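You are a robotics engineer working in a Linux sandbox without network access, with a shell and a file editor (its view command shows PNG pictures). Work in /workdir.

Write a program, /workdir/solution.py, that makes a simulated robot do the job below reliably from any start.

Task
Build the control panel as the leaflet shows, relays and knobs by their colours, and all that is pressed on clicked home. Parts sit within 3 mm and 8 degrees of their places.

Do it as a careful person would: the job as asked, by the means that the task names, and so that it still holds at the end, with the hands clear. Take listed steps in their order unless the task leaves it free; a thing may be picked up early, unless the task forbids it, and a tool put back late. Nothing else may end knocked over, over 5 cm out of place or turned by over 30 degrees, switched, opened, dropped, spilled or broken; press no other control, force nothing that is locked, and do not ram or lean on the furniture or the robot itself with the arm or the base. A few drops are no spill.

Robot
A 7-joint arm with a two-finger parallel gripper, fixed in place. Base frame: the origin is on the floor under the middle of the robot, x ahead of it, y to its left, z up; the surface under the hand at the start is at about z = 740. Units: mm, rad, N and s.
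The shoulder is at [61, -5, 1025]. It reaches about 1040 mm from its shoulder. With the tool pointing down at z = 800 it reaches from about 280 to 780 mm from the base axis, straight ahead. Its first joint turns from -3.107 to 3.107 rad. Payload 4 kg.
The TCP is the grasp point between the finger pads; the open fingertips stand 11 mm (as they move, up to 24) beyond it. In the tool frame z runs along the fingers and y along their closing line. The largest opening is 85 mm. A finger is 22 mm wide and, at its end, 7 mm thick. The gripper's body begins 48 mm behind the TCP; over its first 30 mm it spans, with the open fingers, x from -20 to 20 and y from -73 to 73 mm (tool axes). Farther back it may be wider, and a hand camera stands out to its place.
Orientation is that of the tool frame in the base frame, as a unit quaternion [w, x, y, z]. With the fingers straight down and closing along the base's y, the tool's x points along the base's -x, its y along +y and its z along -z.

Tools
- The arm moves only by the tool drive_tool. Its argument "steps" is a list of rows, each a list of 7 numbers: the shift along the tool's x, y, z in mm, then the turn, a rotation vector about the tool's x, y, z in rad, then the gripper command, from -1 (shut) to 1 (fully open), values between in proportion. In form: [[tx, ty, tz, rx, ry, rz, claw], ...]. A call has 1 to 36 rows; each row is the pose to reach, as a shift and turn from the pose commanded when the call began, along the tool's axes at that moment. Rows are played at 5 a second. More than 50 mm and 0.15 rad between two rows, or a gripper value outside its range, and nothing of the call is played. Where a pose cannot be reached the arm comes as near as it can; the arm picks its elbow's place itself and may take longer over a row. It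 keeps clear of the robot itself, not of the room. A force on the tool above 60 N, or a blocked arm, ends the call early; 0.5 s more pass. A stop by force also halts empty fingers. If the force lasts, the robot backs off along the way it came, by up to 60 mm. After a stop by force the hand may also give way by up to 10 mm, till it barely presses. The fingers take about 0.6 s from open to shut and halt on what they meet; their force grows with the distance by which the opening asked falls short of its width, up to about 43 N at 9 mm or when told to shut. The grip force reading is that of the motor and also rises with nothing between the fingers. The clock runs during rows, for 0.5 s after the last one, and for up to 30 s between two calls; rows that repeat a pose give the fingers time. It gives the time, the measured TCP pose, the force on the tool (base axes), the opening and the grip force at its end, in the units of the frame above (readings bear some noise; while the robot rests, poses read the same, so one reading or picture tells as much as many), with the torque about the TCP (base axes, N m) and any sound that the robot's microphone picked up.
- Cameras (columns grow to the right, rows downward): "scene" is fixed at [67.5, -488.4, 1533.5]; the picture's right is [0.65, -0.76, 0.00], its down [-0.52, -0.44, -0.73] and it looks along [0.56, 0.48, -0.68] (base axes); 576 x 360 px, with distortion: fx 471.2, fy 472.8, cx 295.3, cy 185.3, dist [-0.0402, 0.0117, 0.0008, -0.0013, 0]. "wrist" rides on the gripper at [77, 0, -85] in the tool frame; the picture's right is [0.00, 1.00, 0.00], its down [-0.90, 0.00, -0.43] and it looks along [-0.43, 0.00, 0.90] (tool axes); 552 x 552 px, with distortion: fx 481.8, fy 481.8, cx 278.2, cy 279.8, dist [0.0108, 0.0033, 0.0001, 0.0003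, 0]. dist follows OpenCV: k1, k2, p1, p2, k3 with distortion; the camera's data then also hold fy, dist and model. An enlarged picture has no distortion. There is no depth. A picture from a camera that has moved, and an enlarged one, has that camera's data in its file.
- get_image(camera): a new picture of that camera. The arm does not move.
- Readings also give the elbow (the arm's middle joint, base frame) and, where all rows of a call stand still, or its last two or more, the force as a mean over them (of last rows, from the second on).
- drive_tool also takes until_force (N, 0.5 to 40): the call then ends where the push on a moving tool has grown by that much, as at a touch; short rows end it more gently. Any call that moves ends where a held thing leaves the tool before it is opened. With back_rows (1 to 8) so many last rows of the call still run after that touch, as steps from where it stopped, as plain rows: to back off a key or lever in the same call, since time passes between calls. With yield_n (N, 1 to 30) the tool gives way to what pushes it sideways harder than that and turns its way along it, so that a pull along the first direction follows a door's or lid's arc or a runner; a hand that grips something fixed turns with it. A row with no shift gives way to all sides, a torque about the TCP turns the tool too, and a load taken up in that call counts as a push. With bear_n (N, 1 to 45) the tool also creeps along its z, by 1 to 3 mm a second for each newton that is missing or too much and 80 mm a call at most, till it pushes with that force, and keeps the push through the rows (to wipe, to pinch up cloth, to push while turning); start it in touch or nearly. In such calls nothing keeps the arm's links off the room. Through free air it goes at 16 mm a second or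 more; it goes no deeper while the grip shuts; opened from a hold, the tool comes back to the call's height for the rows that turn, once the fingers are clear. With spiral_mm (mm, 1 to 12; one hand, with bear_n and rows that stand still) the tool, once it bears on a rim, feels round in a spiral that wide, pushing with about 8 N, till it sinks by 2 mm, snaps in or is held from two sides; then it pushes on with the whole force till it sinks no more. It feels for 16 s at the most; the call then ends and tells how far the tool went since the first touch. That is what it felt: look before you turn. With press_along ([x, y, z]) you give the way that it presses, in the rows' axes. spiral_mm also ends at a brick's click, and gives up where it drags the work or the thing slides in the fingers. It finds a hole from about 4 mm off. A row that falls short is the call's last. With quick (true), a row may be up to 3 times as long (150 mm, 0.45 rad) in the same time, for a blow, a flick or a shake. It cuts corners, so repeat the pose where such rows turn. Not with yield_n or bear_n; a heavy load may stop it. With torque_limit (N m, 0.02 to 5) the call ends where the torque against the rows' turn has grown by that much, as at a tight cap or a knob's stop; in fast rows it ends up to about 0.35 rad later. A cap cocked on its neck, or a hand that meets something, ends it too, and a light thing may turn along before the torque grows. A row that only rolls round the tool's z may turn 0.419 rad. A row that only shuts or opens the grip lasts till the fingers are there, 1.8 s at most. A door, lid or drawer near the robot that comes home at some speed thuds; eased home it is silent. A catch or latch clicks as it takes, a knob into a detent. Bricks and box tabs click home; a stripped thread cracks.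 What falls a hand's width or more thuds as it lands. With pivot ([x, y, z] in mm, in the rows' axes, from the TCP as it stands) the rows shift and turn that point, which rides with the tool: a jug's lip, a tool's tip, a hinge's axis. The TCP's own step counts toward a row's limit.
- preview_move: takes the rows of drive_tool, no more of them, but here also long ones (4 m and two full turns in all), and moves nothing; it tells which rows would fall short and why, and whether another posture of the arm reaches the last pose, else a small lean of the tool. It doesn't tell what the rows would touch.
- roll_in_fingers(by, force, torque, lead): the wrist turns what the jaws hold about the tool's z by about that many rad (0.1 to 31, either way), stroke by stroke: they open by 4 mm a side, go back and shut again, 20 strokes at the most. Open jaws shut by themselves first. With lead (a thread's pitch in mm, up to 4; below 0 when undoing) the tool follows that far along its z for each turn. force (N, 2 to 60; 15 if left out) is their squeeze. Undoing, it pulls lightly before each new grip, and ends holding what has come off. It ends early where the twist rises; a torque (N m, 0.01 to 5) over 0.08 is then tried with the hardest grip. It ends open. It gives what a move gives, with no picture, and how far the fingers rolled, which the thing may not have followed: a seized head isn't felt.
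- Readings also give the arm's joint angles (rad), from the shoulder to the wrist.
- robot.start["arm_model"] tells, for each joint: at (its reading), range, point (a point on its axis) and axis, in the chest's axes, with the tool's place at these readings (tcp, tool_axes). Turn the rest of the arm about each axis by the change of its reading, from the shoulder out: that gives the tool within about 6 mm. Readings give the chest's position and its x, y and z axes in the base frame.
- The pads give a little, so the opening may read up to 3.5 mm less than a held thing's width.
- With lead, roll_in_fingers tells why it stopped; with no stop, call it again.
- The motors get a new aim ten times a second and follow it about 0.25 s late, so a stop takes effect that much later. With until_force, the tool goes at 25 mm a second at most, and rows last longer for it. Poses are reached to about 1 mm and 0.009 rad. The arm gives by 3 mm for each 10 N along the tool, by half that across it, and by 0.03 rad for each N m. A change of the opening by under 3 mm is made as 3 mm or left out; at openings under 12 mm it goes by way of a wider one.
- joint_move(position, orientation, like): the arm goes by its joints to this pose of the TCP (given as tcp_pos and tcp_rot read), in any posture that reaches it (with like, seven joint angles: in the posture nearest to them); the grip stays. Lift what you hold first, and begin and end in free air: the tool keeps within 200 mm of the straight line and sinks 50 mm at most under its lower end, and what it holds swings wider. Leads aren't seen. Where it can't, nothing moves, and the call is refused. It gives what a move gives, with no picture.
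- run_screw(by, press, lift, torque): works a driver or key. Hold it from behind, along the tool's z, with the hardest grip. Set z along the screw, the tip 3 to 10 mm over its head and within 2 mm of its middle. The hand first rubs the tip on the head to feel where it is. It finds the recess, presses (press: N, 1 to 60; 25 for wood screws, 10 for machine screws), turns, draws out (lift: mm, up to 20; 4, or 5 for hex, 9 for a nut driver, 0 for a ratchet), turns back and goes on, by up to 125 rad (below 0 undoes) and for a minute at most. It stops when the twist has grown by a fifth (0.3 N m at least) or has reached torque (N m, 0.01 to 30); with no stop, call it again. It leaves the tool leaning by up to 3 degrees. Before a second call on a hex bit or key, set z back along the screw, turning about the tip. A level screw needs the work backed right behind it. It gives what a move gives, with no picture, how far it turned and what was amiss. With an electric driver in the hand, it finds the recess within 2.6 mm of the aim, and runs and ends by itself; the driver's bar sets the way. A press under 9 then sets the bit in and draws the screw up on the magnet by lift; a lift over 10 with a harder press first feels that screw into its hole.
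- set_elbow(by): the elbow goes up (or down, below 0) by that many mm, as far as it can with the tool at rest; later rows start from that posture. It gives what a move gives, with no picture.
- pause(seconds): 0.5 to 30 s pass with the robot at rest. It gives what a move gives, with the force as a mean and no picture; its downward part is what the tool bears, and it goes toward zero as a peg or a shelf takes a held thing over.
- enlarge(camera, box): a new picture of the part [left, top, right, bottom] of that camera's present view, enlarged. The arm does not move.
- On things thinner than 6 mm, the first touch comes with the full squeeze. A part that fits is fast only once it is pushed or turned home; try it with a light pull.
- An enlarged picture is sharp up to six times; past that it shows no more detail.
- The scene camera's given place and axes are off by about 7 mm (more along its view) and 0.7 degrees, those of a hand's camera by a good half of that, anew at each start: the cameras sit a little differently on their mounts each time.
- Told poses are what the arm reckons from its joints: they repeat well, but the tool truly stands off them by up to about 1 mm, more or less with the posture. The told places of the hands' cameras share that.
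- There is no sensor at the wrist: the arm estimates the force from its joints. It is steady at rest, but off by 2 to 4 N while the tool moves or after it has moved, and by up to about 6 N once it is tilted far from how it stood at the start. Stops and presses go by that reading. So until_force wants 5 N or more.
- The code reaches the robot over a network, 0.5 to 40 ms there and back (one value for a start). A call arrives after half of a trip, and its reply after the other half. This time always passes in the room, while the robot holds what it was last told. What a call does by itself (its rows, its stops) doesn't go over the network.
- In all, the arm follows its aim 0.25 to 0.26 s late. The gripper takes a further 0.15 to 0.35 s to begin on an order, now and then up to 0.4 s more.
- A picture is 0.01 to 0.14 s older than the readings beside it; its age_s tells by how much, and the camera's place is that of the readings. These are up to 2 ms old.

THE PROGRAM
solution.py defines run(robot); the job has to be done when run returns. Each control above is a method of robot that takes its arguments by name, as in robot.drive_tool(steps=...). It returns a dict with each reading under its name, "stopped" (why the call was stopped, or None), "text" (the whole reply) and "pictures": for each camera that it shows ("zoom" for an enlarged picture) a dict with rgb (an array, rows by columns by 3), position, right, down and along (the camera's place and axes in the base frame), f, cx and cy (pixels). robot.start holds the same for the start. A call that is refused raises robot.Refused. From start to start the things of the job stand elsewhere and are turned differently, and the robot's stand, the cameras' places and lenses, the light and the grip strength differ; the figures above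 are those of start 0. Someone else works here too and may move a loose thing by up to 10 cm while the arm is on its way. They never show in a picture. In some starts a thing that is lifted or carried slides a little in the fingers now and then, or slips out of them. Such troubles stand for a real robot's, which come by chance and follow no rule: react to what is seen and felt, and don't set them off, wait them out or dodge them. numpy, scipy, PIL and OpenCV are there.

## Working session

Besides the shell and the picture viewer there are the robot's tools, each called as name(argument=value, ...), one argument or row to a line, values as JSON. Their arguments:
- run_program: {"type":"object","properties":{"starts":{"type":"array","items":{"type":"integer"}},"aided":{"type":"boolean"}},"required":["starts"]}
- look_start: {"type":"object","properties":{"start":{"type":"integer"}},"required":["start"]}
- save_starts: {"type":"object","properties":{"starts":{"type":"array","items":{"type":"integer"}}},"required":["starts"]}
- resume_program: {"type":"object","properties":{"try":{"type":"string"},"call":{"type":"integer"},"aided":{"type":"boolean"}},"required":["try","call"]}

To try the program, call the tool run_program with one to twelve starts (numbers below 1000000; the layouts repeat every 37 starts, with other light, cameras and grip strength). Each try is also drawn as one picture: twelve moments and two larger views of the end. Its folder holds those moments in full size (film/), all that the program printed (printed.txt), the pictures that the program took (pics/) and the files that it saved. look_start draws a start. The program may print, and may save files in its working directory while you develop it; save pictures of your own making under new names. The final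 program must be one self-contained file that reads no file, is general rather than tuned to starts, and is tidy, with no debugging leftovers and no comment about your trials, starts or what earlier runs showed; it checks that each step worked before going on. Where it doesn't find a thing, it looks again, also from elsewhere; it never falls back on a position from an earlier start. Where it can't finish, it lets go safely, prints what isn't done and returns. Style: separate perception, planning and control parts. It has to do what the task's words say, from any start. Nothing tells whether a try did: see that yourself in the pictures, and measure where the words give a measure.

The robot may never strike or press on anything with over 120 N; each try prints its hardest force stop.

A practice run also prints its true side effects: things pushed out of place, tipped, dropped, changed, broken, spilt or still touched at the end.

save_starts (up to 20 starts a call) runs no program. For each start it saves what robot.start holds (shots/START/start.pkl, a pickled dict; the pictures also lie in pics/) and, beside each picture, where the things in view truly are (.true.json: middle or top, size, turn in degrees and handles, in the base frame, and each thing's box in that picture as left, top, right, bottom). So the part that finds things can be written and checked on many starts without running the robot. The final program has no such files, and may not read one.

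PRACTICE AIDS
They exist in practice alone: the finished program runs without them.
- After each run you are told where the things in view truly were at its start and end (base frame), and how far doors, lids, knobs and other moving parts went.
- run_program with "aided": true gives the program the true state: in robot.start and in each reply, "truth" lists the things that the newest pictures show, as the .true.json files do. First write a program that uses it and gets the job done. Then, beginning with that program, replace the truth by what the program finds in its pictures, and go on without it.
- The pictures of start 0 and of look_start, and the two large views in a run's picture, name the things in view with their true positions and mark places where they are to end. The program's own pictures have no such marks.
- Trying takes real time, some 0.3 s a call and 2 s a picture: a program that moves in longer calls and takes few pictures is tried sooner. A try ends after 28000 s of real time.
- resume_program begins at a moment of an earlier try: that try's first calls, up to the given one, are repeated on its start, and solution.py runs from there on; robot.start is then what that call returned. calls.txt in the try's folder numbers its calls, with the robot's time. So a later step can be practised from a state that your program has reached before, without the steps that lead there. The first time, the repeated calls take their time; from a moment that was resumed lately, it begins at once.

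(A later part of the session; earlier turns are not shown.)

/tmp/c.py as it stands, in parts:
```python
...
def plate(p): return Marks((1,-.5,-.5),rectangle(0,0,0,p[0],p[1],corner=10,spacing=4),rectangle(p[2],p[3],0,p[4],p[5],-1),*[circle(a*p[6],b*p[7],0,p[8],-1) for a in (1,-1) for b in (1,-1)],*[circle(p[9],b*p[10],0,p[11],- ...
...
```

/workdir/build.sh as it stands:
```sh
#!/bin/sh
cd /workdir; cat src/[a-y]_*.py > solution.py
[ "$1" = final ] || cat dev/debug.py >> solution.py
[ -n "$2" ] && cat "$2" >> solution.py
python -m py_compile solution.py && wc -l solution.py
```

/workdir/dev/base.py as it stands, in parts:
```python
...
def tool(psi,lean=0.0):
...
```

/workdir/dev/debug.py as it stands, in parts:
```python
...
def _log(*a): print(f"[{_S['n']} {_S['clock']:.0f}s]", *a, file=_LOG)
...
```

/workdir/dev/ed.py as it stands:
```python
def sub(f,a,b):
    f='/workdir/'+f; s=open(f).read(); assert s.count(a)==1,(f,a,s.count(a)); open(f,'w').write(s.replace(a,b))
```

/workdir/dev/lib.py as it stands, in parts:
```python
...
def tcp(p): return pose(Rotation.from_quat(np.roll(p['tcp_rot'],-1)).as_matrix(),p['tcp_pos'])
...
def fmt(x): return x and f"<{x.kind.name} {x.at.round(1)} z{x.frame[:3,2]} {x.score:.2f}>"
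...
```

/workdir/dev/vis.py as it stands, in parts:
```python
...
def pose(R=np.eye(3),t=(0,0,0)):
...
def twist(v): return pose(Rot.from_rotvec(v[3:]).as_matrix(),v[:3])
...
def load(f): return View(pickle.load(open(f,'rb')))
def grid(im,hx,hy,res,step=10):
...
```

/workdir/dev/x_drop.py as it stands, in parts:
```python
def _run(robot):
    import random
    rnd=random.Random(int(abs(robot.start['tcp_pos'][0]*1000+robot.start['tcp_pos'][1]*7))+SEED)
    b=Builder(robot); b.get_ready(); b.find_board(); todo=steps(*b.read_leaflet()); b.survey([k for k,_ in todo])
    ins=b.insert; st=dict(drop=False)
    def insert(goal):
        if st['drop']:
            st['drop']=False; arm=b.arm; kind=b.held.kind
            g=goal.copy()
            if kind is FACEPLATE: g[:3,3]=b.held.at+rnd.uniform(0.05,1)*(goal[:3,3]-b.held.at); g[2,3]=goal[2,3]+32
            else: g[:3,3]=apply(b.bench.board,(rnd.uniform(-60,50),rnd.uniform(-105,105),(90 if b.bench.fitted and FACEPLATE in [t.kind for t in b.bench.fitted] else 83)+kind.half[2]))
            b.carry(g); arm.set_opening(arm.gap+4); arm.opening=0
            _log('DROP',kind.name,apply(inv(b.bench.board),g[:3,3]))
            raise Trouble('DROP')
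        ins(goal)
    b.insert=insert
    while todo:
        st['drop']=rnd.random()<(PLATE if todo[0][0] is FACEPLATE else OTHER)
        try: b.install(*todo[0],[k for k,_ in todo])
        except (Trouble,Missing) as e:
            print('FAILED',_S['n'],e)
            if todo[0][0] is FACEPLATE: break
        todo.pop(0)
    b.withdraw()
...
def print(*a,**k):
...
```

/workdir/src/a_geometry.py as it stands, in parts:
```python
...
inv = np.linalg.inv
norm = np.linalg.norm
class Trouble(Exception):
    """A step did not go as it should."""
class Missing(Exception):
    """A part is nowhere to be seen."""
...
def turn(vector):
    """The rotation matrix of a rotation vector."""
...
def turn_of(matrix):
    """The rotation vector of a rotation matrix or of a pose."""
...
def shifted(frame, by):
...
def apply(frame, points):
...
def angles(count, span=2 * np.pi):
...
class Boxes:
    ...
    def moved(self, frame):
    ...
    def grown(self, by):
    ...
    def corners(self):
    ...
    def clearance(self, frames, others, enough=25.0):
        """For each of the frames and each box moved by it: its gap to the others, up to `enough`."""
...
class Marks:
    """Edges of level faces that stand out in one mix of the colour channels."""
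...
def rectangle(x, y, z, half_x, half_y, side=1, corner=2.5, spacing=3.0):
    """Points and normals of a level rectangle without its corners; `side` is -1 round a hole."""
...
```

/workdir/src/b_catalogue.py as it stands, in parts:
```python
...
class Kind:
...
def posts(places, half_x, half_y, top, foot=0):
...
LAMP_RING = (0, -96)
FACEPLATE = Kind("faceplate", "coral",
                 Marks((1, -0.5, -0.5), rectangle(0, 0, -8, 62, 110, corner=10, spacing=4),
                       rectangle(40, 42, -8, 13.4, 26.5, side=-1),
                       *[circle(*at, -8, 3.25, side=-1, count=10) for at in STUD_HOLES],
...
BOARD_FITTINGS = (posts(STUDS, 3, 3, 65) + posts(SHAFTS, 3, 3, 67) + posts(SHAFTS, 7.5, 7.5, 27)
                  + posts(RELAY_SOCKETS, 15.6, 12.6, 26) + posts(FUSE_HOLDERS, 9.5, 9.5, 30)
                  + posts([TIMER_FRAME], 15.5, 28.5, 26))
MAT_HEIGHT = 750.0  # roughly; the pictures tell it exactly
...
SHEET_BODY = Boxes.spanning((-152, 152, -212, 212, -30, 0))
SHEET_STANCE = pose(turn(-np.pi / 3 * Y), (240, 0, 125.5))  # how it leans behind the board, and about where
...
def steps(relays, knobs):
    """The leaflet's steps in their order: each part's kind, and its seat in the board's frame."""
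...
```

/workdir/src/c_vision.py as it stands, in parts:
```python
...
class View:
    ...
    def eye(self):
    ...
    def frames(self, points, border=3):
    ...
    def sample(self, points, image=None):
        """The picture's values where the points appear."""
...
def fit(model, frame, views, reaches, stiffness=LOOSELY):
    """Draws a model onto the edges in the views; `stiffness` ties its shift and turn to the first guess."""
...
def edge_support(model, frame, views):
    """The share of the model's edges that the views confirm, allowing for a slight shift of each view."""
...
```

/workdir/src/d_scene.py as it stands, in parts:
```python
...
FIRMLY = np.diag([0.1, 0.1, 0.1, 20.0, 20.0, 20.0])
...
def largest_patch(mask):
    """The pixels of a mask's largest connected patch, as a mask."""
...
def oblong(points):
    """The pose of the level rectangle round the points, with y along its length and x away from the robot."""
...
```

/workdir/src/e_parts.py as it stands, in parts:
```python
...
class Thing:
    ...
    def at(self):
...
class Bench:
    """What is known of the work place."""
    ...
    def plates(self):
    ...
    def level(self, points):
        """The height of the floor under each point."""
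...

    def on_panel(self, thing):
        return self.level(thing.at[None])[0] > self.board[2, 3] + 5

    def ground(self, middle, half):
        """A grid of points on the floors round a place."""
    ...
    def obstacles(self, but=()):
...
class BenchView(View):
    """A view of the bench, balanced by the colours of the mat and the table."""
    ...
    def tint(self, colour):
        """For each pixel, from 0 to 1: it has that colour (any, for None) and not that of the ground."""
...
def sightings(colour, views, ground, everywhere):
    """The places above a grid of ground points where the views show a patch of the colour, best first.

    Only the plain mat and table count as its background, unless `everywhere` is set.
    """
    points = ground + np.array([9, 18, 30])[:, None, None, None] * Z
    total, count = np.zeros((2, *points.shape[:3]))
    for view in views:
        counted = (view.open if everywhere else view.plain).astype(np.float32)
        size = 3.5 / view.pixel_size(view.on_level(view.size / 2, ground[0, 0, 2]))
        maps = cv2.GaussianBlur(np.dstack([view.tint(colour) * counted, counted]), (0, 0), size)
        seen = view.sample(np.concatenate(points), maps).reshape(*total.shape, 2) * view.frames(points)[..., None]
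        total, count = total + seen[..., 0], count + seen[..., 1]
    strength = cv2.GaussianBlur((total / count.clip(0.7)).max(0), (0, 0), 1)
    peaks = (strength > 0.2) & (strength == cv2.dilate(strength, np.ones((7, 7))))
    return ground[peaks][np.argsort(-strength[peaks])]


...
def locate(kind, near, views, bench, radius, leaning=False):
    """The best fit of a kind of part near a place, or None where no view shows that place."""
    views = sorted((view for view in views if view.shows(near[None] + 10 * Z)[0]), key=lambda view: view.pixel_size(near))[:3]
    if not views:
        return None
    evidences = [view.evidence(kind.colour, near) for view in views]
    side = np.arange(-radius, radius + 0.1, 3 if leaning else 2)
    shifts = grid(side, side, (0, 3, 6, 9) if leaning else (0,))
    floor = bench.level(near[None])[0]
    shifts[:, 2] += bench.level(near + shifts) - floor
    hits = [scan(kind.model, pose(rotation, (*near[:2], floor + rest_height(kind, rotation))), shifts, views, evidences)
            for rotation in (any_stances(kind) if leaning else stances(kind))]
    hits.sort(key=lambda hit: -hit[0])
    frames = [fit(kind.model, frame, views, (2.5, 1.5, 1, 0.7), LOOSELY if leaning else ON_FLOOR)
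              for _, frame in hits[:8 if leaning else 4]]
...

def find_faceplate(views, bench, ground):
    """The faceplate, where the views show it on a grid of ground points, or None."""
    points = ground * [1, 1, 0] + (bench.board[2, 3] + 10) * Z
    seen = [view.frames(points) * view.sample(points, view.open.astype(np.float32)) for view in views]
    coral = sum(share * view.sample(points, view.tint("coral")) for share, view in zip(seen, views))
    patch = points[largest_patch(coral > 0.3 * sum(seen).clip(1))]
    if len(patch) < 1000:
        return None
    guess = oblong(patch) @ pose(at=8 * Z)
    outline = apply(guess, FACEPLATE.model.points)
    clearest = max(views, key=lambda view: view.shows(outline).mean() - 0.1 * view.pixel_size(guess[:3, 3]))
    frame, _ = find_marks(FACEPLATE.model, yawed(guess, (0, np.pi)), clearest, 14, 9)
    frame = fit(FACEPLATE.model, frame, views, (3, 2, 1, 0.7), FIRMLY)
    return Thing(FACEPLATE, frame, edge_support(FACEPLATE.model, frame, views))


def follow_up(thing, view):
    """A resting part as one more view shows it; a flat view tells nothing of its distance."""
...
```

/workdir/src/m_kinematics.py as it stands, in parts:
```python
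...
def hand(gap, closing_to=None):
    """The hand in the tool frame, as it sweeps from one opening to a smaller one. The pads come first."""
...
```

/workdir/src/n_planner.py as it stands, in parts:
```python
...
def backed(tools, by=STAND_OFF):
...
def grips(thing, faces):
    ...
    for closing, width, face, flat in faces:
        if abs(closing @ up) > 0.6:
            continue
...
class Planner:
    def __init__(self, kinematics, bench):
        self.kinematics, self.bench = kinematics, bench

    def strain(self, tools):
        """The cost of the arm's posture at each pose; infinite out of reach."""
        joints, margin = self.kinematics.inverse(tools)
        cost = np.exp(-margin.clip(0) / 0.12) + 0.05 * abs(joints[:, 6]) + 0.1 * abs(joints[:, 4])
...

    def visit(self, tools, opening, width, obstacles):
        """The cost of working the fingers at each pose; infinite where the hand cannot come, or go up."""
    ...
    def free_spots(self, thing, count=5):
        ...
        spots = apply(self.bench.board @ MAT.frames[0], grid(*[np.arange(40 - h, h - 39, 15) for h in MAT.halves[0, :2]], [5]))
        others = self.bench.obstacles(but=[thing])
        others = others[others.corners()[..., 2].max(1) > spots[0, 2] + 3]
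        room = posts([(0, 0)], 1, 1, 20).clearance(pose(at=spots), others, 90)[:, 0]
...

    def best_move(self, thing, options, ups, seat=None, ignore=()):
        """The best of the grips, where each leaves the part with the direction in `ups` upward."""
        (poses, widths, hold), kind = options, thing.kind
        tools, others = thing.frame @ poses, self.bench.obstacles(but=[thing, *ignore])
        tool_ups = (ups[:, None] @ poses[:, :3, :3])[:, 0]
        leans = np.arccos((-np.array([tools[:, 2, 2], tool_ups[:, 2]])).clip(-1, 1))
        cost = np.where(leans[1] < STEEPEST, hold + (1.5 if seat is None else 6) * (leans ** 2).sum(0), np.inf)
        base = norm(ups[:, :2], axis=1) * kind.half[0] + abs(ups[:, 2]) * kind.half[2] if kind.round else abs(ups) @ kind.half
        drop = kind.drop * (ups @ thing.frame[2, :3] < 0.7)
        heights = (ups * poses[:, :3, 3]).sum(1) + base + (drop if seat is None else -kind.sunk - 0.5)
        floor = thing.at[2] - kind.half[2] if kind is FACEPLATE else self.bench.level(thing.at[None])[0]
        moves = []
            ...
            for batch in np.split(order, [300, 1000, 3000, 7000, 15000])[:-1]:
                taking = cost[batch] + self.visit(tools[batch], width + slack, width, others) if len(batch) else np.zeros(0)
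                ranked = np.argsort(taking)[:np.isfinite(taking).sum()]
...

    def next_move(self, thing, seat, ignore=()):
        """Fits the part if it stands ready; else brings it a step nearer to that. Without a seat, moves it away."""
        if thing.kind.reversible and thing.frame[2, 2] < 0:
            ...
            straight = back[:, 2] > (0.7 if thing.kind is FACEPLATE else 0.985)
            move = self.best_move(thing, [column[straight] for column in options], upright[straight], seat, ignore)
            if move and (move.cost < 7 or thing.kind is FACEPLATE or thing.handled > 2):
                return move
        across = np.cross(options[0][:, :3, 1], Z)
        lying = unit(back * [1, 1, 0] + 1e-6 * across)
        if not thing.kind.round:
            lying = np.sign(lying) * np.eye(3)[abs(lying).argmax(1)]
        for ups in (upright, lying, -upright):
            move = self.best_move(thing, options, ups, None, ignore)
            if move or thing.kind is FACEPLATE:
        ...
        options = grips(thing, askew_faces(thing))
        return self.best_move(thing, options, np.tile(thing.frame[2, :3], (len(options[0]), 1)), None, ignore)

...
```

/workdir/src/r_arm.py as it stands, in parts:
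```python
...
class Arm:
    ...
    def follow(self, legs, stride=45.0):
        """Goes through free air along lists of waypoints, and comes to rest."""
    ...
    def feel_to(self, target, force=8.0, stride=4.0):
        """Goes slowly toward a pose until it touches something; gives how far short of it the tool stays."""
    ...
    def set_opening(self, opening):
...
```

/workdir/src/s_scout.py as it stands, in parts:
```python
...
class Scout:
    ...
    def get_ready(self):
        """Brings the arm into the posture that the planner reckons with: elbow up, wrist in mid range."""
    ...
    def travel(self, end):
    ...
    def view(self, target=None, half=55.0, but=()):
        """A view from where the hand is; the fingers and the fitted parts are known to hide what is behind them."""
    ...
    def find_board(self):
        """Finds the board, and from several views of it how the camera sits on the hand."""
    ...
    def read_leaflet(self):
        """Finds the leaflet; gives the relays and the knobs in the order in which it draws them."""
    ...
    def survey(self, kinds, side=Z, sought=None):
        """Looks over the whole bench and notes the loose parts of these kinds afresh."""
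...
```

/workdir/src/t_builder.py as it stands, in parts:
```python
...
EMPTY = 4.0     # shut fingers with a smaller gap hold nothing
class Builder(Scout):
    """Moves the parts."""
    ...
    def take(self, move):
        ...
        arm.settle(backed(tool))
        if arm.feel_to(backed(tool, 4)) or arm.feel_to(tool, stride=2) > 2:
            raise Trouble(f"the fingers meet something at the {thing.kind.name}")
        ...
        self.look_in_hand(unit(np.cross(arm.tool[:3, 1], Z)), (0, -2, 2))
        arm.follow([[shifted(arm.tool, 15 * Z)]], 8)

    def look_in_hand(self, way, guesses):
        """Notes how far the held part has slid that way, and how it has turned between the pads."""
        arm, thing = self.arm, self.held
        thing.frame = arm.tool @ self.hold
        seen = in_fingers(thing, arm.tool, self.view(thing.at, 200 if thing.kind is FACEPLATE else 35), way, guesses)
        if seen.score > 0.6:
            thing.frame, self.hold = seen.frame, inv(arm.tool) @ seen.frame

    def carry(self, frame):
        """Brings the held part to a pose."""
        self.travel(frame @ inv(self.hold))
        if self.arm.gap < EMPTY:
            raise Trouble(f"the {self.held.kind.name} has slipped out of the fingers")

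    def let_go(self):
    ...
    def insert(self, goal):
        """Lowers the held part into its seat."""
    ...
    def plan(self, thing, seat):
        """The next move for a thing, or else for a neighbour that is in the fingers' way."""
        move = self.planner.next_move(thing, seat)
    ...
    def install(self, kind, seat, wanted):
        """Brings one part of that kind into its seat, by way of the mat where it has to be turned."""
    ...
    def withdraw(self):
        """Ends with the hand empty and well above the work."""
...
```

```bash
cd /workdir && python - <<'EOF'
import sys; sys.path.insert(0,'dev')
from ed import sub
# --- faceplate in any pose
sub('src/b_catalogue.py','''FACEPLATE = Kind("faceplate", "coral",
                 Marks((1, -0.5, -0.5), rectangle(0, 0, -8, 62, 110, corner=10, spacing=4),
                       rectangle(40, 42, -8, 13.4, 26.5, side=-1),''','''REDNESS = (1, -0.5, -0.5)
PLATE_RIM = rectangle(0, 0, -8, 62, 110, corner=10, spacing=4)
FACEPLATE = Kind("faceplate", "coral",
                 Marks(REDNESS, PLATE_RIM, rectangle(40, 42, -8, 13.4, 26.5, side=-1),''')
s=open('src/e_parts.py').read()
a=s.index('def find_faceplate'); b=s.index('def follow_up')
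s=s[:a]+'''def find_faceplate(views, bench, ground):
    """The faceplate, where the views show it over a grid of ground points: low down, on the studs or aslant."""
    found = []
    for height in (10, 68, 40):
        points = ground * [1, 1, 0] + (bench.board[2, 3] + height) * Z
        seen = [view.frames(points) * view.sample(points, view.open.astype(np.float32)) for view in views]
        coral = sum(share * view.sample(points, view.tint("coral")) for share, view in zip(seen, views))
        patch = points[largest_patch(coral > 0.3 * sum(seen).clip(1))]
        if len(patch) > 1000 and not any(plate.score > 0.85 for plate in found):
            rough = fit(Marks(REDNESS, PLATE_RIM), oblong(patch) @ pose(at=8 * Z), views, (30, 24, 18, 12, 8, 5, 3))
            for way_round in pose(turn(np.outer(angles(2), Z))):
                frame = fit(FACEPLATE.model, rough @ way_round, views, (4, 3, 2, 1, 0.7), FIRMLY)
                found.append(Thing(FACEPLATE, frame, edge_support(FACEPLATE.model, frame, views)))
    return max(found, key=lambda plate: plate.score, default=None)


'''+s[b:]
open('src/e_parts.py','w').write(s)
# --- perches
sub('src/e_parts.py','''    def on_panel(self, thing):''','''    def perches(self, near, radius):
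        """How high the tops of the fittings and the fitted parts round a place stand above its floor."""
        boxes = sum((thing.body for thing in self.fitted), BOARD_FITTINGS.moved(self.board))
        close = boxes.clearance(np.eye(4)[None], posts([near[:2]], radius, radius, 2 * MAT_HEIGHT))[0] < 0
        rises = boxes[close & (boxes.halves[:, 0] > 4)].corners()[:, -1, 2] - self.level(near[None])[0]
        return np.unique(rises[rises > 5].round())

    def on_panel(self, thing):''')
sub('src/e_parts.py','''    Only the plain mat and table count as its background, unless `everywhere` is set.
    """
    points = ground + np.array([9, 18, 30])[:, None, None, None] * Z''','''    It is looked for on the plain mat and table only, unless `everywhere` is set.
    """
    points = ground + np.reshape((9, 18, 30, 44) if everywhere else (9, 18, 30), (-1, 1, 1, 1)) * Z''')
sub('src/e_parts.py','''    shifts[:, 2] += bench.level(near + shifts) - floor
''','''    shifts[:, 2] += bench.level(near + shifts) - floor
    shifts = np.vstack([shifts, grid(side, side, bench.perches(near, kind.half.max()))])
''')
# --- tight grips and memory of failed grips
sub('src/n_planner.py','''        self.kinematics, self.bench = kinematics, bench

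''','''        self.kinematics, self.bench = kinematics, bench
        self.spots = None   # where the part in question may be set down, and at what costs
        self.failed = []    # the tool poses of grips that have failed

''')
sub('src/n_planner.py','''    def visit(self, tools''','''    def mistrust(self, tools):
        """The cost of gripping at each pose, where a grip like it has failed; infinite after two failures."""
        failures = sum((norm(tools[:, :3, 3] - tool[:3, 3], axis=1) < 12) & (abs(tools[:, :3, 1] @ tool[:3, 1]) > 0.97)
                       & (tools[:, :3, 2] @ tool[:3, 2] > 0.98) for tool in self.failed)
        return np.where(failures < 2, 3 * failures, np.inf)

    def visit(self, tools''')
sub('src/n_planner.py','''    def best_move(self, thing, options, ups, seat=None, ignore=()):''','''    def best_move(self, thing, options, ups, seat, squeeze):''')
sub('src/n_planner.py','''self.bench.obstacles(but=[thing, *ignore])
        tool_ups''','''self.bench.obstacles(but=[thing])
        tool_ups''')
sub('src/n_planner.py','''        base = norm(ups''','''        cost += self.mistrust(tools)
        base = norm(ups''')
sub('src/n_planner.py','''floor = thing.at[2] - kind.half[2] if kind is FACEPLATE else''','''floor = self.bench.board[2, 3] - 10 if kind is FACEPLATE else''')
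sub('src/n_planner.py','''self.visit(tools[batch], width + slack, width, others) if''','''self.visit(tools[batch], width + slack, width, others.grown(-squeeze)) if''')
sub('src/n_planner.py','''    def next_move(self, thing, seat, ignore=()):
        """Fits the part if it stands ready; else brings it a step nearer to that. Without a seat, moves it away."""''','''    def next_move(self, thing, seat, squeeze=0.0):
        """Fits the part if it stands ready; else brings it a step nearer to that. Without a seat, moves it away.

        At the grip the hand makes do with `squeeze` less room than it should have.
        """''')
sub('src/n_planner.py','upright[straight], seat, ignore)','upright[straight], seat, squeeze)')
sub('src/n_planner.py','options, ups, None, ignore)','options, ups, None, squeeze)')
sub('src/n_planner.py','(len(options[0]), 1)), None, ignore)','(len(options[0]), 1)), None, squeeze)')
sub('src/t_builder.py','''        if arm.feel_to(backed(tool, 4)) or''','''        self.planner.failed.append(tool)
        if arm.feel_to(backed(tool, 4)) or''')
sub('src/t_builder.py','''        arm.follow([[shifted(arm.tool, 15 * Z)]], 8)

''','''        arm.follow([[shifted(arm.tool, 15 * Z)]], 8)
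        self.check_grip()
        self.planner.failed.clear()

    def check_grip(self):
        if self.arm.gap < EMPTY:
            raise Trouble(f"the {self.held.kind.name} has slipped out of the fingers")

''')
sub('src/t_builder.py','''        self.travel(frame @ inv(self.hold))
        if self.arm.gap < EMPTY:
            raise Trouble(f"the {self.held.kind.name} has slipped out of the fingers")
''','''        self.travel(frame @ inv(self.hold))
        self.check_grip()
''')
sub('src/t_builder.py','''                    return move
        raise Trouble(f"the {thing.kind.name} cannot be gripped")''','''                    return move
        for squeeze in (1, 2, 3):
            move = self.planner.next_move(thing, seat, squeeze)
            if move:
                return move
        self.planner.failed.clear()
        raise Trouble(f"the {thing.kind.name} cannot be gripped")''')
sub('src/t_builder.py','''"""The next move for a thing, or else for a neighbour that is in the fingers' way."""''','''"""The next move for a thing; else one for a neighbour that is in the fingers' way; else a tight grip."""''')
EOF
cat dev/t_survey.py
```

```text
import sys,time; sys.path.insert(0,'dev'); exec(open('dev/lib.py').read())
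res=L('dev/fits.pkl'); allk=[k for k,_ in steps(RELAYS,KNOBS)]
for s in sys.argv[1:]:
    d=f'runs/008_start{s}'; c=np.load(d+'/cal.npy'); M=twist(c[:6]); B=twist(c[6:12]*[1,1,1,0,0,1])
    b=Bench(B); b.leaflet=SHEET_BODY.moved(B@shifted(SHEET_STANCE,(2-12*(s=='5'),-20*(s=='5'),0))); b.loose=[Thing(FACEPLATE,B@pose(at=(60,272,21)))]
    V=[BenchView(p,M,hand(p['gap'])[:8].moved(tcp(p)),b,np.full(3,130.)) for p in map(L,sorted(glob.glob(d+'/sur*.pkl')))]
    t1=time.time(); th=find_parts(allk,V,b,b.ground(apply(B,(22,-20,0)),(258,486)))
    tr=[r for r in res if r[0].endswith('start'+s)]; ok=[]; ex=[]
    for t in th:
        m=[r for r in tr if KINDS.get(r[1]['name']) is t.kind and norm(r[2][:3,3]-t.at)<6]
        if m: ok.append(round(float(t.score),2)); tr=[r for r in tr if r is not m[0]]
        else: ex.append(f'{t.kind.name}{t.at.round()}{t.score:.2f}')
    print(s,round(time.time()-t1,1),len(th),sorted(ok)[:4],'extra',ex,'missed',[(r[1]['name'],r[1]['centre']) for r in tr])
```

```bash
cd /workdir && cat > dev/t_plate.py <<'EOF'
import sys,time; sys.path.insert(0,'dev'); exec(open('dev/lib.py').read())
for s in sys.argv[1:]:
    d=f'runs/008_start{s}'; c=np.load(d+'/cal.npy'); M=twist(c[:6]); B=twist(c[6:12]*[1,1,1,0,0,1])
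    b=Bench(B); b.leaflet=SHEET_BODY.moved(B@shifted(SHEET_STANCE,(2-12*(s=='5'),-20*(s=='5'),0)))
    P=list(map(L,sorted(glob.glob(d+'/sur*.pkl'))))
    V=[BenchView(p,M,hand(p['gap'])[:8].moved(tcp(p)),b,np.full(3,130.)) for p in P]
    t1=time.time(); p=find_faceplate(V,b,b.ground(apply(B,(22,-20,0)),(258,486)))
    print(s,fmt(p),turn_of(p.frame)*57.3,'%.1fs'%(time.time()-t1),[t for q in P for t in q.get('truth',[]) if t['name']=='faceplate'][:1])
EOF
python dev/t_plate.py 0 3 5 6 11; python dev/t_survey.py 0 3
cat > dev/x_plate.py <<'EOF'
def _run(robot):
    import random
    rnd=random.Random(int(abs(robot.start['tcp_pos'][0]*1000+robot.start['tcp_pos'][1]*7)))
    b=Builder(robot); b.get_ready(); b.find_board(); todo=steps(*b.read_leaflet()); wanted=[k for k,_ in todo]; b.survey(wanted)
    seat=[s for k,s in todo if k is FACEPLATE][0]; home=b.bench.plates()[0].at.copy()
    shares=[0.95,0.78,0.6,0.45,0.3,0.85]; rnd.shuffle(shares); shares=shares[:5]
    ins=b.insert
    def insert(goal):
        if not shares: raise Missing('enough')
        arm=b.arm; g=goal.copy(); g[:3,3]=home+(shares.pop()+rnd.uniform(-.05,.05))*(goal[:3,3]-home); g[2,3]=goal[2,3]+32
        b.carry(g); arm.set_opening(arm.gap+4); arm.opening=0
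        robot.pause(seconds=1.5)
        tr=[t for t in robot.get_image(camera='wrist').get('truth',[]) if t['name']=='faceplate']
        _log('DROP',apply(inv(b.bench.board),g[:3,3]),tr); 
        raise Trouble('DROP')
    b.insert=insert
    try: b.install(FACEPLATE,seat,wanted)
    except (Trouble,Missing) as e: print('END',_S['n'],e)
    b.withdraw()
EOF
./build.sh dev dev/x_plate.py
```

```text
0 <faceplate [692.8 279.1 771.9] z[0.01 0.   1.  ] 0.99> [-0.03  0.33  0.03] 0.2s []
3 <faceplate [693.  280.8 771.4] z[0.01 0.   1.  ] 0.98> [-0.01  0.32  0.09] 0.2s []
5 <faceplate [693.1 379.3 771.1] z[ 0.01 -0.    1.  ] 1.00> [0.04 0.29 0.13] 0.2s []
6 <faceplate [643.3 279.5 770.2] z[-0.    0.01  1.  ] 1.00> [-0.35 -0.13  0.12] 0.2s []
11 <faceplate [542.8 329.2 771.6] z[0.01 0.   1.  ] 0.98> [-0.02  0.56 -0.05] 0.2s []
0 20.4 21 [0.6, 0.63, 0.65, 0.73] extra ['purple knob[ 576. -222.  759.]0.90', 'teal knob[ 571. -175.  759.]0.83', 'lamp lens[ 761. -324.  758.]0.66', 'white knob[ 576. -282.  759.]0.64', 'spacer pillar[449. 344. 758.]0.52', 'white relay[446. 381. 762.]0.46'] missed []
3 19.5 21 [0.61, 0.64, 0.7, 0.71] extra ['purple knob[ 535. -233.  759.]0.91', 'teal knob[ 554. -179.  759.]0.88', 'white knob[ 538. -281.  759.]0.69', 'lamp lens[ 421. -217.  747.]0.62', 'white knob[447. 341. 762.]0.56', 'yellow relay[ 612. -347.  753.]0.75', 'white relay[447. 383. 762.]0.53'] missed [('yellow relay', [614.0, -348.0, 759.0])]
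1741 solution.py
```

run_program(
  starts=[0,6,11],
  aided=true,
)

```text
start 0: the program ran to its end; ended at 251 s after 154 calls; force stops 0; side effects: none; picture: runs/030_start0/film.png
truly, at the start (base frame, mm): spacer pillar middle [486.0, 49.0, 767.0], turned -101.0 degrees; spacer pillar middle [452.0, 229.0, 767.0], turned 58.0 degrees; spacer pillar middle [783.0, 101.0, 751.0], turned -96.0 degrees; spacer pillar middle [479.0, 318.0, 767.0], turned -1.0 degrees; faceplate middle [693.0, 279.0, 769.0], turned -90.0 degrees; blue relay middle [764.0, -169.0, 759.0], turned -5.0 degrees; orange relay middle [745.0, -223.0, 759.0], turned -49.0 degrees; white relay middle [639.0, -257.0, 759.0], turned 0.0 degrees; yellow relay middle [684.0, -365.0, 759.0], turned 27.0 degrees; fuse carrier middle [764.0, -86.0, 758.0], turned 168.0 degrees; fuse carrier middle [466.0, -224.0, 758.0], turned 118.0 degrees; timer module middle [537.0, -274.0, 762.0], turned 98.0 degrees; retaining cap middle [525.0, 114.0, 757.0], turned 104.0 degrees; retaining cap middle [543.0, 276.0, 757.0], turned -100.0 degrees; retaining cap middle [786.0, 281.0, 747.0], turned -54.0 degrees; retaining cap middle [727.0, 108.0, 757.0], turned -175.0 degrees
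truly, at the end (base frame, mm): spacer pillar middle [486.0, 49.0, 767.0], turned -101.0 degrees; spacer pillar middle [452.0, 229.0, 767.0], turned 58.0 degrees; spacer pillar middle [783.0, 101.0, 751.0], turned -96.0 degrees; spacer pillar middle [479.0, 318.0, 767.0], turned -1.0 degrees; faceplate middle [654.0, 79.0, 786.0], turned -80.0 degrees; blue relay middle [764.0, -169.0, 759.0], turned -5.0 degrees; orange relay middle [745.0, -223.0, 759.0], turned -52.0 degrees; white relay middle [639.0, -257.0, 759.0], turned -1.0 degrees; yellow relay middle [684.0, -365.0, 759.0], turned 26.0 degrees; fuse carrier middle [778.0, -50.0, 748.0], turned 131.0 degrees; fuse carrier middle [467.0, -224.0, 759.0], turned 38.0 degrees; timer module middle [537.0, -274.0, 762.0], turned 98.0 degrees; retaining cap middle [525.0, 114.0, 757.0], turned 104.0 degrees; retaining cap middle [543.0, 276.0, 757.0], turned -100.0 degrees; retaining cap middle [786.0, 281.0, 747.0], turned -54.0 degrees; retaining cap middle [727.0, 108.0, 757.0], turned -175.0 degrees
faceplate: DROP; trying again
faceplate: DROP; trying again
faceplate: DROP; trying again
faceplate: DROP; trying again
faceplate: DROP; trying again
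END 145 enough
cpu 22

start 6: the program ran to its end; ended at 257 s after 158 calls; force stops 0; side effects: none; picture: runs/030_start6/film.png
truly, at the start (base frame, mm): spacer pillar middle [549.0, 163.0, 767.0], turned 116.0 degrees; spacer pillar middle [734.0, -3.0, 752.0], turned 94.0 degrees; spacer pillar middle [370.0, 301.0, 757.0], turned 33.0 degrees; spacer pillar middle [396.0, 389.0, 767.0], turned 130.0 degrees; faceplate middle [643.0, 279.0, 769.0], turned -90.0 degrees; blue relay middle [608.0, -154.0, 759.0], turned 80.0 degrees; orange relay middle [697.0, -230.0, 759.0], turned -12.0 degrees; white relay middle [620.0, -267.0, 759.0], turned -100.0 degrees; yellow relay middle [619.0, -366.0, 759.0], turned 31.0 degrees; fuse carrier middle [710.0, -131.0, 758.0], turned 177.0 degrees; fuse carrier middle [563.0, -218.0, 758.0], turned -169.0 degrees; timer module middle [428.0, -273.0, 762.0], turned 146.0 degrees; retaining cap middle [434.0, 58.0, 757.0], turned -172.0 degrees; retaining cap middle [373.0, 90.0, 748.0], turned 69.0 degrees; retaining cap middle [474.0, 232.0, 757.0], turned -55.0 degrees; retaining cap middle [522.0, 387.0, 757.0], turned -120.0 degrees
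truly, at the end (base frame, mm): spacer pillar middle [548.0, 163.0, 767.0], turned 118.0 degrees; spacer pillar middle [733.0, -3.0, 752.0], turned 94.0 degrees; spacer pillar middle [370.0, 301.0, 757.0], turned 33.0 degrees; spacer pillar middle [396.0, 389.0, 767.0], turned 130.0 degrees; faceplate middle [608.0, 229.0, 779.0], turned -94.0 degrees; blue relay middle [608.0, -154.0, 759.0], turned 84.0 degrees; orange relay middle [697.0, -230.0, 759.0], turned -13.0 degrees; white relay middle [620.0, -267.0, 759.0], turned -105.0 degrees; fuse carrier middle [710.0, -130.0, 759.0], turned 77.0 degrees; fuse carrier middle [563.0, -217.0, 759.0], turned 103.0 degrees; retaining cap middle [434.0, 58.0, 757.0], turned -172.0 degrees; retaining cap middle [373.0, 90.0, 748.0], turned 69.0 degrees; retaining cap middle [474.0, 232.0, 757.0], turned -55.0 degrees; retaining cap middle [522.0, 387.0, 757.0], turned -120.0 degrees; teal knob middle [472.0, -142.0, 759.0], turned 89.0 degrees; purple knob middle [526.0, -223.0, 759.0], turned -90.0 degrees
faceplate: DROP; trying again
faceplate: DROP; trying again
faceplate: DROP; trying again
faceplate: DROP; trying again
faceplate: DROP; trying again
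faceplate: the faceplate has moved; trying again
END 149 enough
cpu 26

start 11: the program ran to its end; ended at 245 s after 152 calls; force stops 0; side effects: none; picture: runs/030_start11/film.png
truly, at the start (base frame, mm): spacer pillar middle [409.0, 217.0, 767.0], turned 20.0 degrees; spacer pillar middle [633.0, 30.0, 752.0], turned 83.0 degrees; spacer pillar middle [385.0, 325.0, 767.0], turned -150.0 degrees; spacer pillar middle [274.0, 196.0, 757.0], turned -149.0 degrees; faceplate middle [543.0, 329.0, 769.0], turned -90.0 degrees; blue relay middle [558.0, -85.0, 759.0], turned 92.0 degrees; orange relay middle [490.0, -148.0, 759.0], turned 1.0 degrees; white relay middle [462.0, -207.0, 759.0], turned 106.0 degrees; yellow relay middle [460.0, -287.0, 759.0], turned -8.0 degrees; fuse carrier middle [593.0, 100.0, 758.0], turned 23.0 degrees; fuse carrier middle [352.0, -266.0, 758.0], turned -164.0 degrees; timer module middle [514.0, -278.0, 762.0], turned 26.0 degrees; retaining cap middle [352.0, 121.0, 757.0], turned 51.0 degrees; retaining cap middle [419.0, 484.0, 747.0], turned 109.0 degrees; retaining cap middle [303.0, 233.0, 757.0], turned 110.0 degrees; retaining cap middle [406.0, 291.0, 757.0], turned 74.0 degrees
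truly, at the end (base frame, mm): spacer pillar middle [409.0, 217.0, 767.0], turned 20.0 degrees; spacer pillar middle [633.0, 30.0, 751.0], turned 83.0 degrees; spacer pillar middle [385.0, 325.0, 767.0], turned -150.0 degrees; spacer pillar middle [274.0, 196.0, 757.0], turned -149.0 degrees; faceplate middle [485.0, 71.0, 825.0], turned -90.0 degrees; blue relay middle [558.0, -85.0, 759.0], turned 99.0 degrees; orange relay middle [490.0, -148.0, 759.0], turned -1.0 degrees; white relay middle [462.0, -207.0, 759.0], turned 116.0 degrees; yellow relay middle [460.0, -287.0, 759.0], turned -10.0 degrees; fuse carrier middle [593.0, 101.0, 759.0], turned 109.0 degrees; fuse carrier middle [351.0, -265.0, 759.0], turned 110.0 degrees; timer module middle [514.0, -278.0, 762.0], turned 26.0 degrees; retaining cap middle [352.0, 121.0, 757.0], turned 51.0 degrees; retaining cap middle [419.0, 484.0, 747.0], turned 109.0 degrees; retaining cap middle [303.0, 233.0, 757.0], turned 110.0 degrees; retaining cap middle [406.0, 291.0, 757.0], turned 74.0 degrees
faceplate: DROP; trying again
faceplate: DROP; trying again
faceplate: DROP; trying again
faceplate: DROP; trying again
faceplate: DROP; trying again
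END 143 enough
cpu 25
```

```bash
cd /workdir && for s in 0 6 11; do python dev/lg.py 030_start$s 40 160 'DROP \[|find_facep|next_move|follow_up' | cut -c1-150 | head -32; echo; done
```

```text
41 find_faceplate#15: <faceplate [692.7 278.7 771] 0.99>
41 next_move#16: <move 0/0 w10+12 c1.9 hold[0 0 18.5] to[630.9 7.1 813] up1 fits=True>
43 follow_up#17 (<faceplate [692.7 278.7 771] 0.99>) -> <[692.6 279.5 771] 1.00>
54 DROP [8.8 47.2 95] [{'name': 'faceplate', 'centre': [657.0, 53.0, 787.0], 'size': [220.0, 124.0, 19.0], 'yaw': -82.0, 'tilt': 3, 'foot_top_z': [772
60 find_faceplate#19: <faceplate [656.5 52.5 788.7] z[0.01 0.05 1] 0.97>
60 next_move#20: <move 1/3 w10+12 c2.0 hold[0 0 19.5] to[630.9 7.1 813] up1 fits=True>
62 follow_up#21 (<faceplate [656.5 52.5 788.7] z[0.01 0.05 1] 0.97>) -> <[656.6 52.2 788.7] z[0.01 0.05 1] 0.93>
73 DROP [3.2 22.7 95] [{'name': 'faceplate', 'centre': [670.0, 22.0, 808.0], 'size': [220.0, 124.0, 19.0], 'yaw': -90.0, 'tilt': 12, 'foot_top_z': [77
79 find_faceplate#23: <faceplate [669.9 21 809.4] z[-0.05 -0.2 0.98] 0.98>
79 next_move#24: <move 8/4 w10+12 c2.2 hold[0 0 20.1] to[630.9 7.1 813] up1 fits=True>
81 follow_up#25 (<faceplate [669.9 21 809.4] z[-0.05 -0.2 0.98] 0.98>) -> <[670 20.8 809.4] z[-0.05 -0.2 0.98] 0.99>
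92 DROP [41.2 188.1 95] [{'name': 'faceplate', 'centre': [676.0, 200.0, 794.0], 'size': [220.0, 124.0, 19.0], 'yaw': -91.0, 'tilt': 18, 'foot_top_z': 
98 find_faceplate#27: <faceplate [676.1 200.3 794.9] z[0.01 0.31 0.95] 1.00>
98 next_move#28: <move 8/11 w10+12 c2.4 hold[0 0 20.5] to[630.9 7.1 813] up1 fits=True>
100 follow_up#29 (<faceplate [676.1 200.3 794.9] z[0.01 0.31 0.95] 1.00>) -> <[676.1 200.3 794.9] z[0.01 0.31 0.95] 1.00>
111 DROP [24.2 114.3 95] [{'name': 'faceplate', 'centre': [646.0, 128.0, 805.0], 'size': [220.0, 124.0, 19.0], 'yaw': -91.0, 'tilt': 30, 'foot_top_z':
117 find_faceplate#31: <faceplate [645.5 127.5 806.3] z[-0.48 0.16 0.87] 0.99>
117 next_move#32: <move 31/4 w10+12 c6.7 hold[0 0 20] to[630.9 7.1 813] up1 fits=True>
119 follow_up#33 (<faceplate [645.5 127.5 806.3] z[-0.48 0.16 0.87] 0.99>) -> <[645.2 128 806.3] z[-0.47 0.16 0.87] 0.99>
130 DROP [14 69.6 95] [{'name': 'faceplate', 'centre': [653.0, 79.0, 786.0], 'size': [220.0, 124.0, 19.0], 'yaw': -80.0, 'tilt': 3, 'foot_top_z': [771
136 find_faceplate#35: <faceplate [653.2 79 787.7] z[0.01 0.05 1] 0.98>
136 next_move#36: <move 1/2 w10+12 c2.0 hold[0 0 19.4] to[630.9 7.1 813] up1 fits=True>
138 follow_up#37 (<faceplate [653.2 79 787.7] z[0.01 0.05 1] 0.98>) -> <[653.2 78.6 787.7] z[0.01 0.05 1] 0.98>

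41 find_faceplate#15: <faceplate [643.1 279.2 770.3] 1.00>
41 next_move#16: <move 0/0 w10+12 c1.9 hold[0 0 18.5] to[581.3 7.3 813.3] up1 fits=True>
43 follow_up#17 (<faceplate [643.1 279.2 770.3] 1.00>) -> <[642.9 279.8 770.3] 0.99>
54 DROP [-1.2 3.4 95] [{'name': 'faceplate', 'centre': [583.0, 10.0, 825.0], 'size': [220.0, 124.0, 19.0], 'yaw': -90.0, 'tilt': 1, 'foot_top_z': [815
60 find_faceplate#19: <faceplate [583.3 10 826.4] z[0.01 0 1] 1.00>
60 next_move#20: <move 1/0 w10+12 c1.9 hold[0 0 18.5] to[581.3 7.3 813.3] up1 fits=True>
62 follow_up#21 (<faceplate [583.3 10 826.4] z[0.01 0 1] 1.00>) -> <[583.1 10.6 826.4] z[0.01 0 1] 0.99>
73 DROP [24.5 115.7 95] [{'name': 'faceplate', 'centre': [601.0, 125.0, 815.0], 'size': [220.0, 124.0, 19.0], 'yaw': -94.0, 'tilt': 23, 'foot_top_z': 
79 find_faceplate#23: <faceplate [601.2 124.6 816.3] z[-0.39 -0.03 0.92] 0.99>
79 next_move#24: <move 24/11 w10+12 c5.4 hold[0 0 20.8] to[581.3 7.3 813.3] up1 fits=True>
81 follow_up#25 (<faceplate [601.2 124.6 816.3] z[-0.39 -0.03 0.92] 0.99>) -> <[600.8 124.9 816.3] z[-0.39 -0.03 0.92] 0.99>
92 DROP [4.5 28.4 95] [{'name': 'faceplate', 'centre': [608.0, 42.0, 787.0], 'size': [220.0, 124.0, 19.0], 'yaw': -81.0, 'tilt': 3, 'foot_top_z': [772
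98 find_faceplate#27: <faceplate [608.3 42.4 788.7] z[0.01 0.05 1] 0.99>
98 next_move#28: <move 1/3 w10+12 c2.0 hold[0 0 19.5] to[581.3 7.3 813.3] up1 fits=True>
100 follow_up#29 (<faceplate [608.3 42.4 788.7] z[0.01 0.05 1] 0.99>) -> <[608.3 42 788.7] z[0.01 0.05 1] 0.99>
111 DROP [11.9 60.9 95] [{'name': 'faceplate', 'centre': [605.0, 70.0, 790.0], 'size': [220.0, 124.0, 19.0], 'yaw': -82.0, 'tilt': 8, 'foot_top_z': [7
117 find_faceplate#31: <faceplate [605.5 69.9 791.5] z[0.13 0.04 0.99] 0.99>
117 next_move#32: <move 8/1 w10+12 c2.3 hold[0 0 18.9] to[581.3 7.3 813.3] up1 fits=True>
119 follow_up#33 (<faceplate [605.5 69.9 791.5] z[0.13 0.04 0.99] 0.99>) -> <[605.5 69.7 791.5] z[0.13 0.04 0.99] 0.99>
128 DROP [41.1 188.1 95] [{'name': 'faceplate', 'centre': [625.0, 196.0, 794.0], 'size': [220.0, 124.0, 19.0], 'yaw': -91.0, 'tilt': 19, 'foot_top_z':
134 find_faceplate#35: <faceplate [624.7 197 795.3] z[0 0.32 0.95] 1.00>
134 next_move#36: <move 8/11 w10+12 c2.4 hold[0 0 20.7] to[581.3 7.3 813.3] up1 fits=True>
136 follow_up#37 (<faceplate [624.7 197 795.3] z[0 0.32 0.95] 1.00>) -> <[625.3 197 795.3] z[0 0.32 0.95] 0.01>
140 find_faceplate#38: <faceplate [608.4 228.9 780.4] z[0.17 0.08 0.98] 1.00>
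140 next_move#39: <move 12/2 w10+12 c2.5 hold[0 0 19.3] to[581.3 7.3 813.3] up1 fits=True>
142 follow_up#40 (<faceplate [608.4 228.9 780.4] z[0.17 0.08 0.98] 1.00>) -> <[608.4 229.7 780.4] z[0.17 0.08 0.98] 0.99>

41 find_faceplate#15: <faceplate [542.5 329 770.3] z[0.01 0 1] 1.00>
41 next_move#16: <move 0/0 w10+12 c1.9 hold[0 0 18.5] to[480.5 57 812.8] up1 fits=True>
43 follow_up#17 (<faceplate [542.5 329 770.3] z[0.01 0 1] 1.00>) -> <[542.8 328.8 770.3] z[0.01 0 1] 0.99>
52 DROP [40.4 189.5 95] [{'name': 'faceplate', 'centre': [524.0, 247.0, 794.0], 'size': [220.0, 124.0, 19.0], 'yaw': -91.0, 'tilt': 19, 'foot_top_z': 
58 find_faceplate#19: <faceplate [523.5 247.8 794.7] z[0.01 0.32 0.95] 0.99>
58 next_move#20: <move 8/11 w10+12 c2.4 hold[0 0 20.6] to[480.5 57 812.8] up1 fits=True>
60 follow_up#21 (<faceplate [523.5 247.8 794.7] z[0.01 0.32 0.95] 0.99>) -> <[523.8 247 794.7] z[0.01 0.32 0.95] 0.98>
71 DROP [31.4 148.9 95] [{'name': 'faceplate', 'centre': [514.0, 211.0, 802.0], 'size': [220.0, 124.0, 19.0], 'yaw': -94.0, 'tilt': 23, 'foot_top_z': 
77 find_faceplate#23: <faceplate [513.4 211.1 802.8] z[0.03 0.39 0.92] 1.00>
77 next_move#24: <move 15/8 w10+12 c2.6 hold[0 0 19.6] to[480.5 57 812.8] up1 fits=True>
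79 follow_up#25 (<faceplate [513.4 211.1 802.8] z[0.03 0.39 0.92] 1.00>) -> <[513.6 209.8 802.8] z[0.03 0.39 0.92] 0.95>
90 DROP [12.2 63.5 95] [{'name': 'faceplate', 'centre': [504.0, 126.0, 786.0], 'size': [220.0, 124.0, 19.0], 'yaw': -80.0, 'tilt': 3, 'foot_top_z': [7
96 find_faceplate#27: <faceplate [503.3 126 787.2] z[0.01 0.04 1] 0.98>
96 next_move#28: <move 1/2 w10+12 c2.1 hold[0 0 19.3] to[480.5 57 812.8] up1 fits=True>
98 follow_up#29 (<faceplate [503.3 126 787.2] z[0.01 0.04 1] 0.98>) -> <[503.7 125.6 787.2] z[0.01 0.04 1] 0.93>
109 DROP [21.9 106.5 95] [{'name': 'faceplate', 'centre': [493.0, 174.0, 805.0], 'size': [220.0, 124.0, 19.0], 'yaw': -87.0, 'tilt': 29, 'foot_top_z':
115 find_faceplate#31: <faceplate [492.4 174.8 805.7] z[-0.46 0.14 0.88] 0.99>
115 next_move#32: <move 30/4 w10+12 c6.4 hold[0 0 19.9] to[480.5 57 812.8] up1 fits=True>
117 follow_up#33 (<faceplate [492.4 174.8 805.7] z[-0.46 0.14 0.88] 0.99>) -> <[492.4 174.8 805.7] z[-0.46 0.14 0.88] 0.99>
128 DROP [1.4 15 95] [{'name': 'faceplate', 'centre': [485.0, 71.0, 825.0], 'size': [220.0, 124.0, 19.0], 'yaw': -90.0, 'tilt': 1, 'foot_top_z': [815.
134 find_faceplate#35: <faceplate [484.1 71.6 826.4] z[0.02 0 1] 1.00>
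134 next_move#36: <move 1/0 w10+12 c2.0 hold[0 0 18.5] to[480.5 57 812.8] up1 fits=True>
136 follow_up#37 (<faceplate [484.1 71.6 826.4] z[0.02 0 1] 1.00>) -> <[484.4 71.5 826.4] z[0.02 0 1] 1.00>
```

View /workdir/runs/030_start0/film.png

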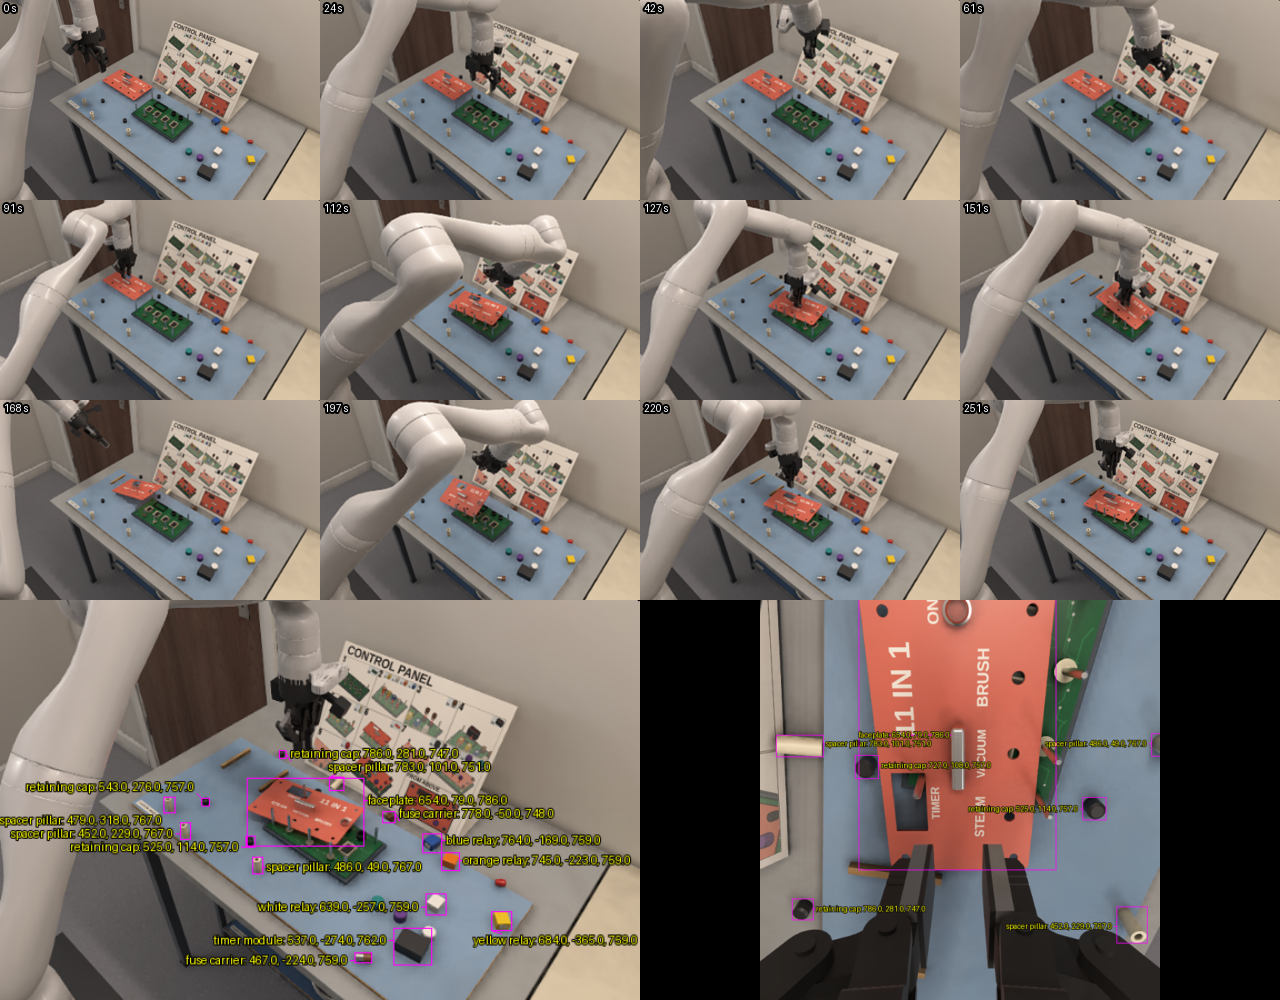

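```bash
cd /workdir && python - <<'EOF'
import sys; sys.path.insert(0,'dev')
from ed import sub
sub('src/n_planner.py',"if abs(closing @ up) > 0.6:","if abs(closing @ up) > (0.85 if thing.kind is FACEPLATE else 0.6):")
sub('dev/x_drop.py',"""            _log('DROP',kind.name,apply(inv(b.bench.board),g[:3,3]))
""","""            _log('DROP',kind.name,apply(inv(b.bench.board),g[:3,3])); robot.pause(seconds=1)
""")
sub('dev/x_drop.py',"""            if todo[0][0] is FACEPLATE: break
""","""            if todo[0][0] is FACEPLATE or isinstance(e,Missing): break
            stuck=[t for t in b.bench.loose if t.kind is todo[0][0] and b.bench.on_panel(t)]
            b.bench.fitted+=stuck; b.bench.loose=[t for t in b.bench.loose if t not in stuck]
""")
EOF
(cat dev/x_drop.py; echo "SEED,PLATE,OTHER=1,1.0,0.7") > /tmp/x.py; ./build.sh dev /tmp/x.py
```

```text
1756 solution.py
```

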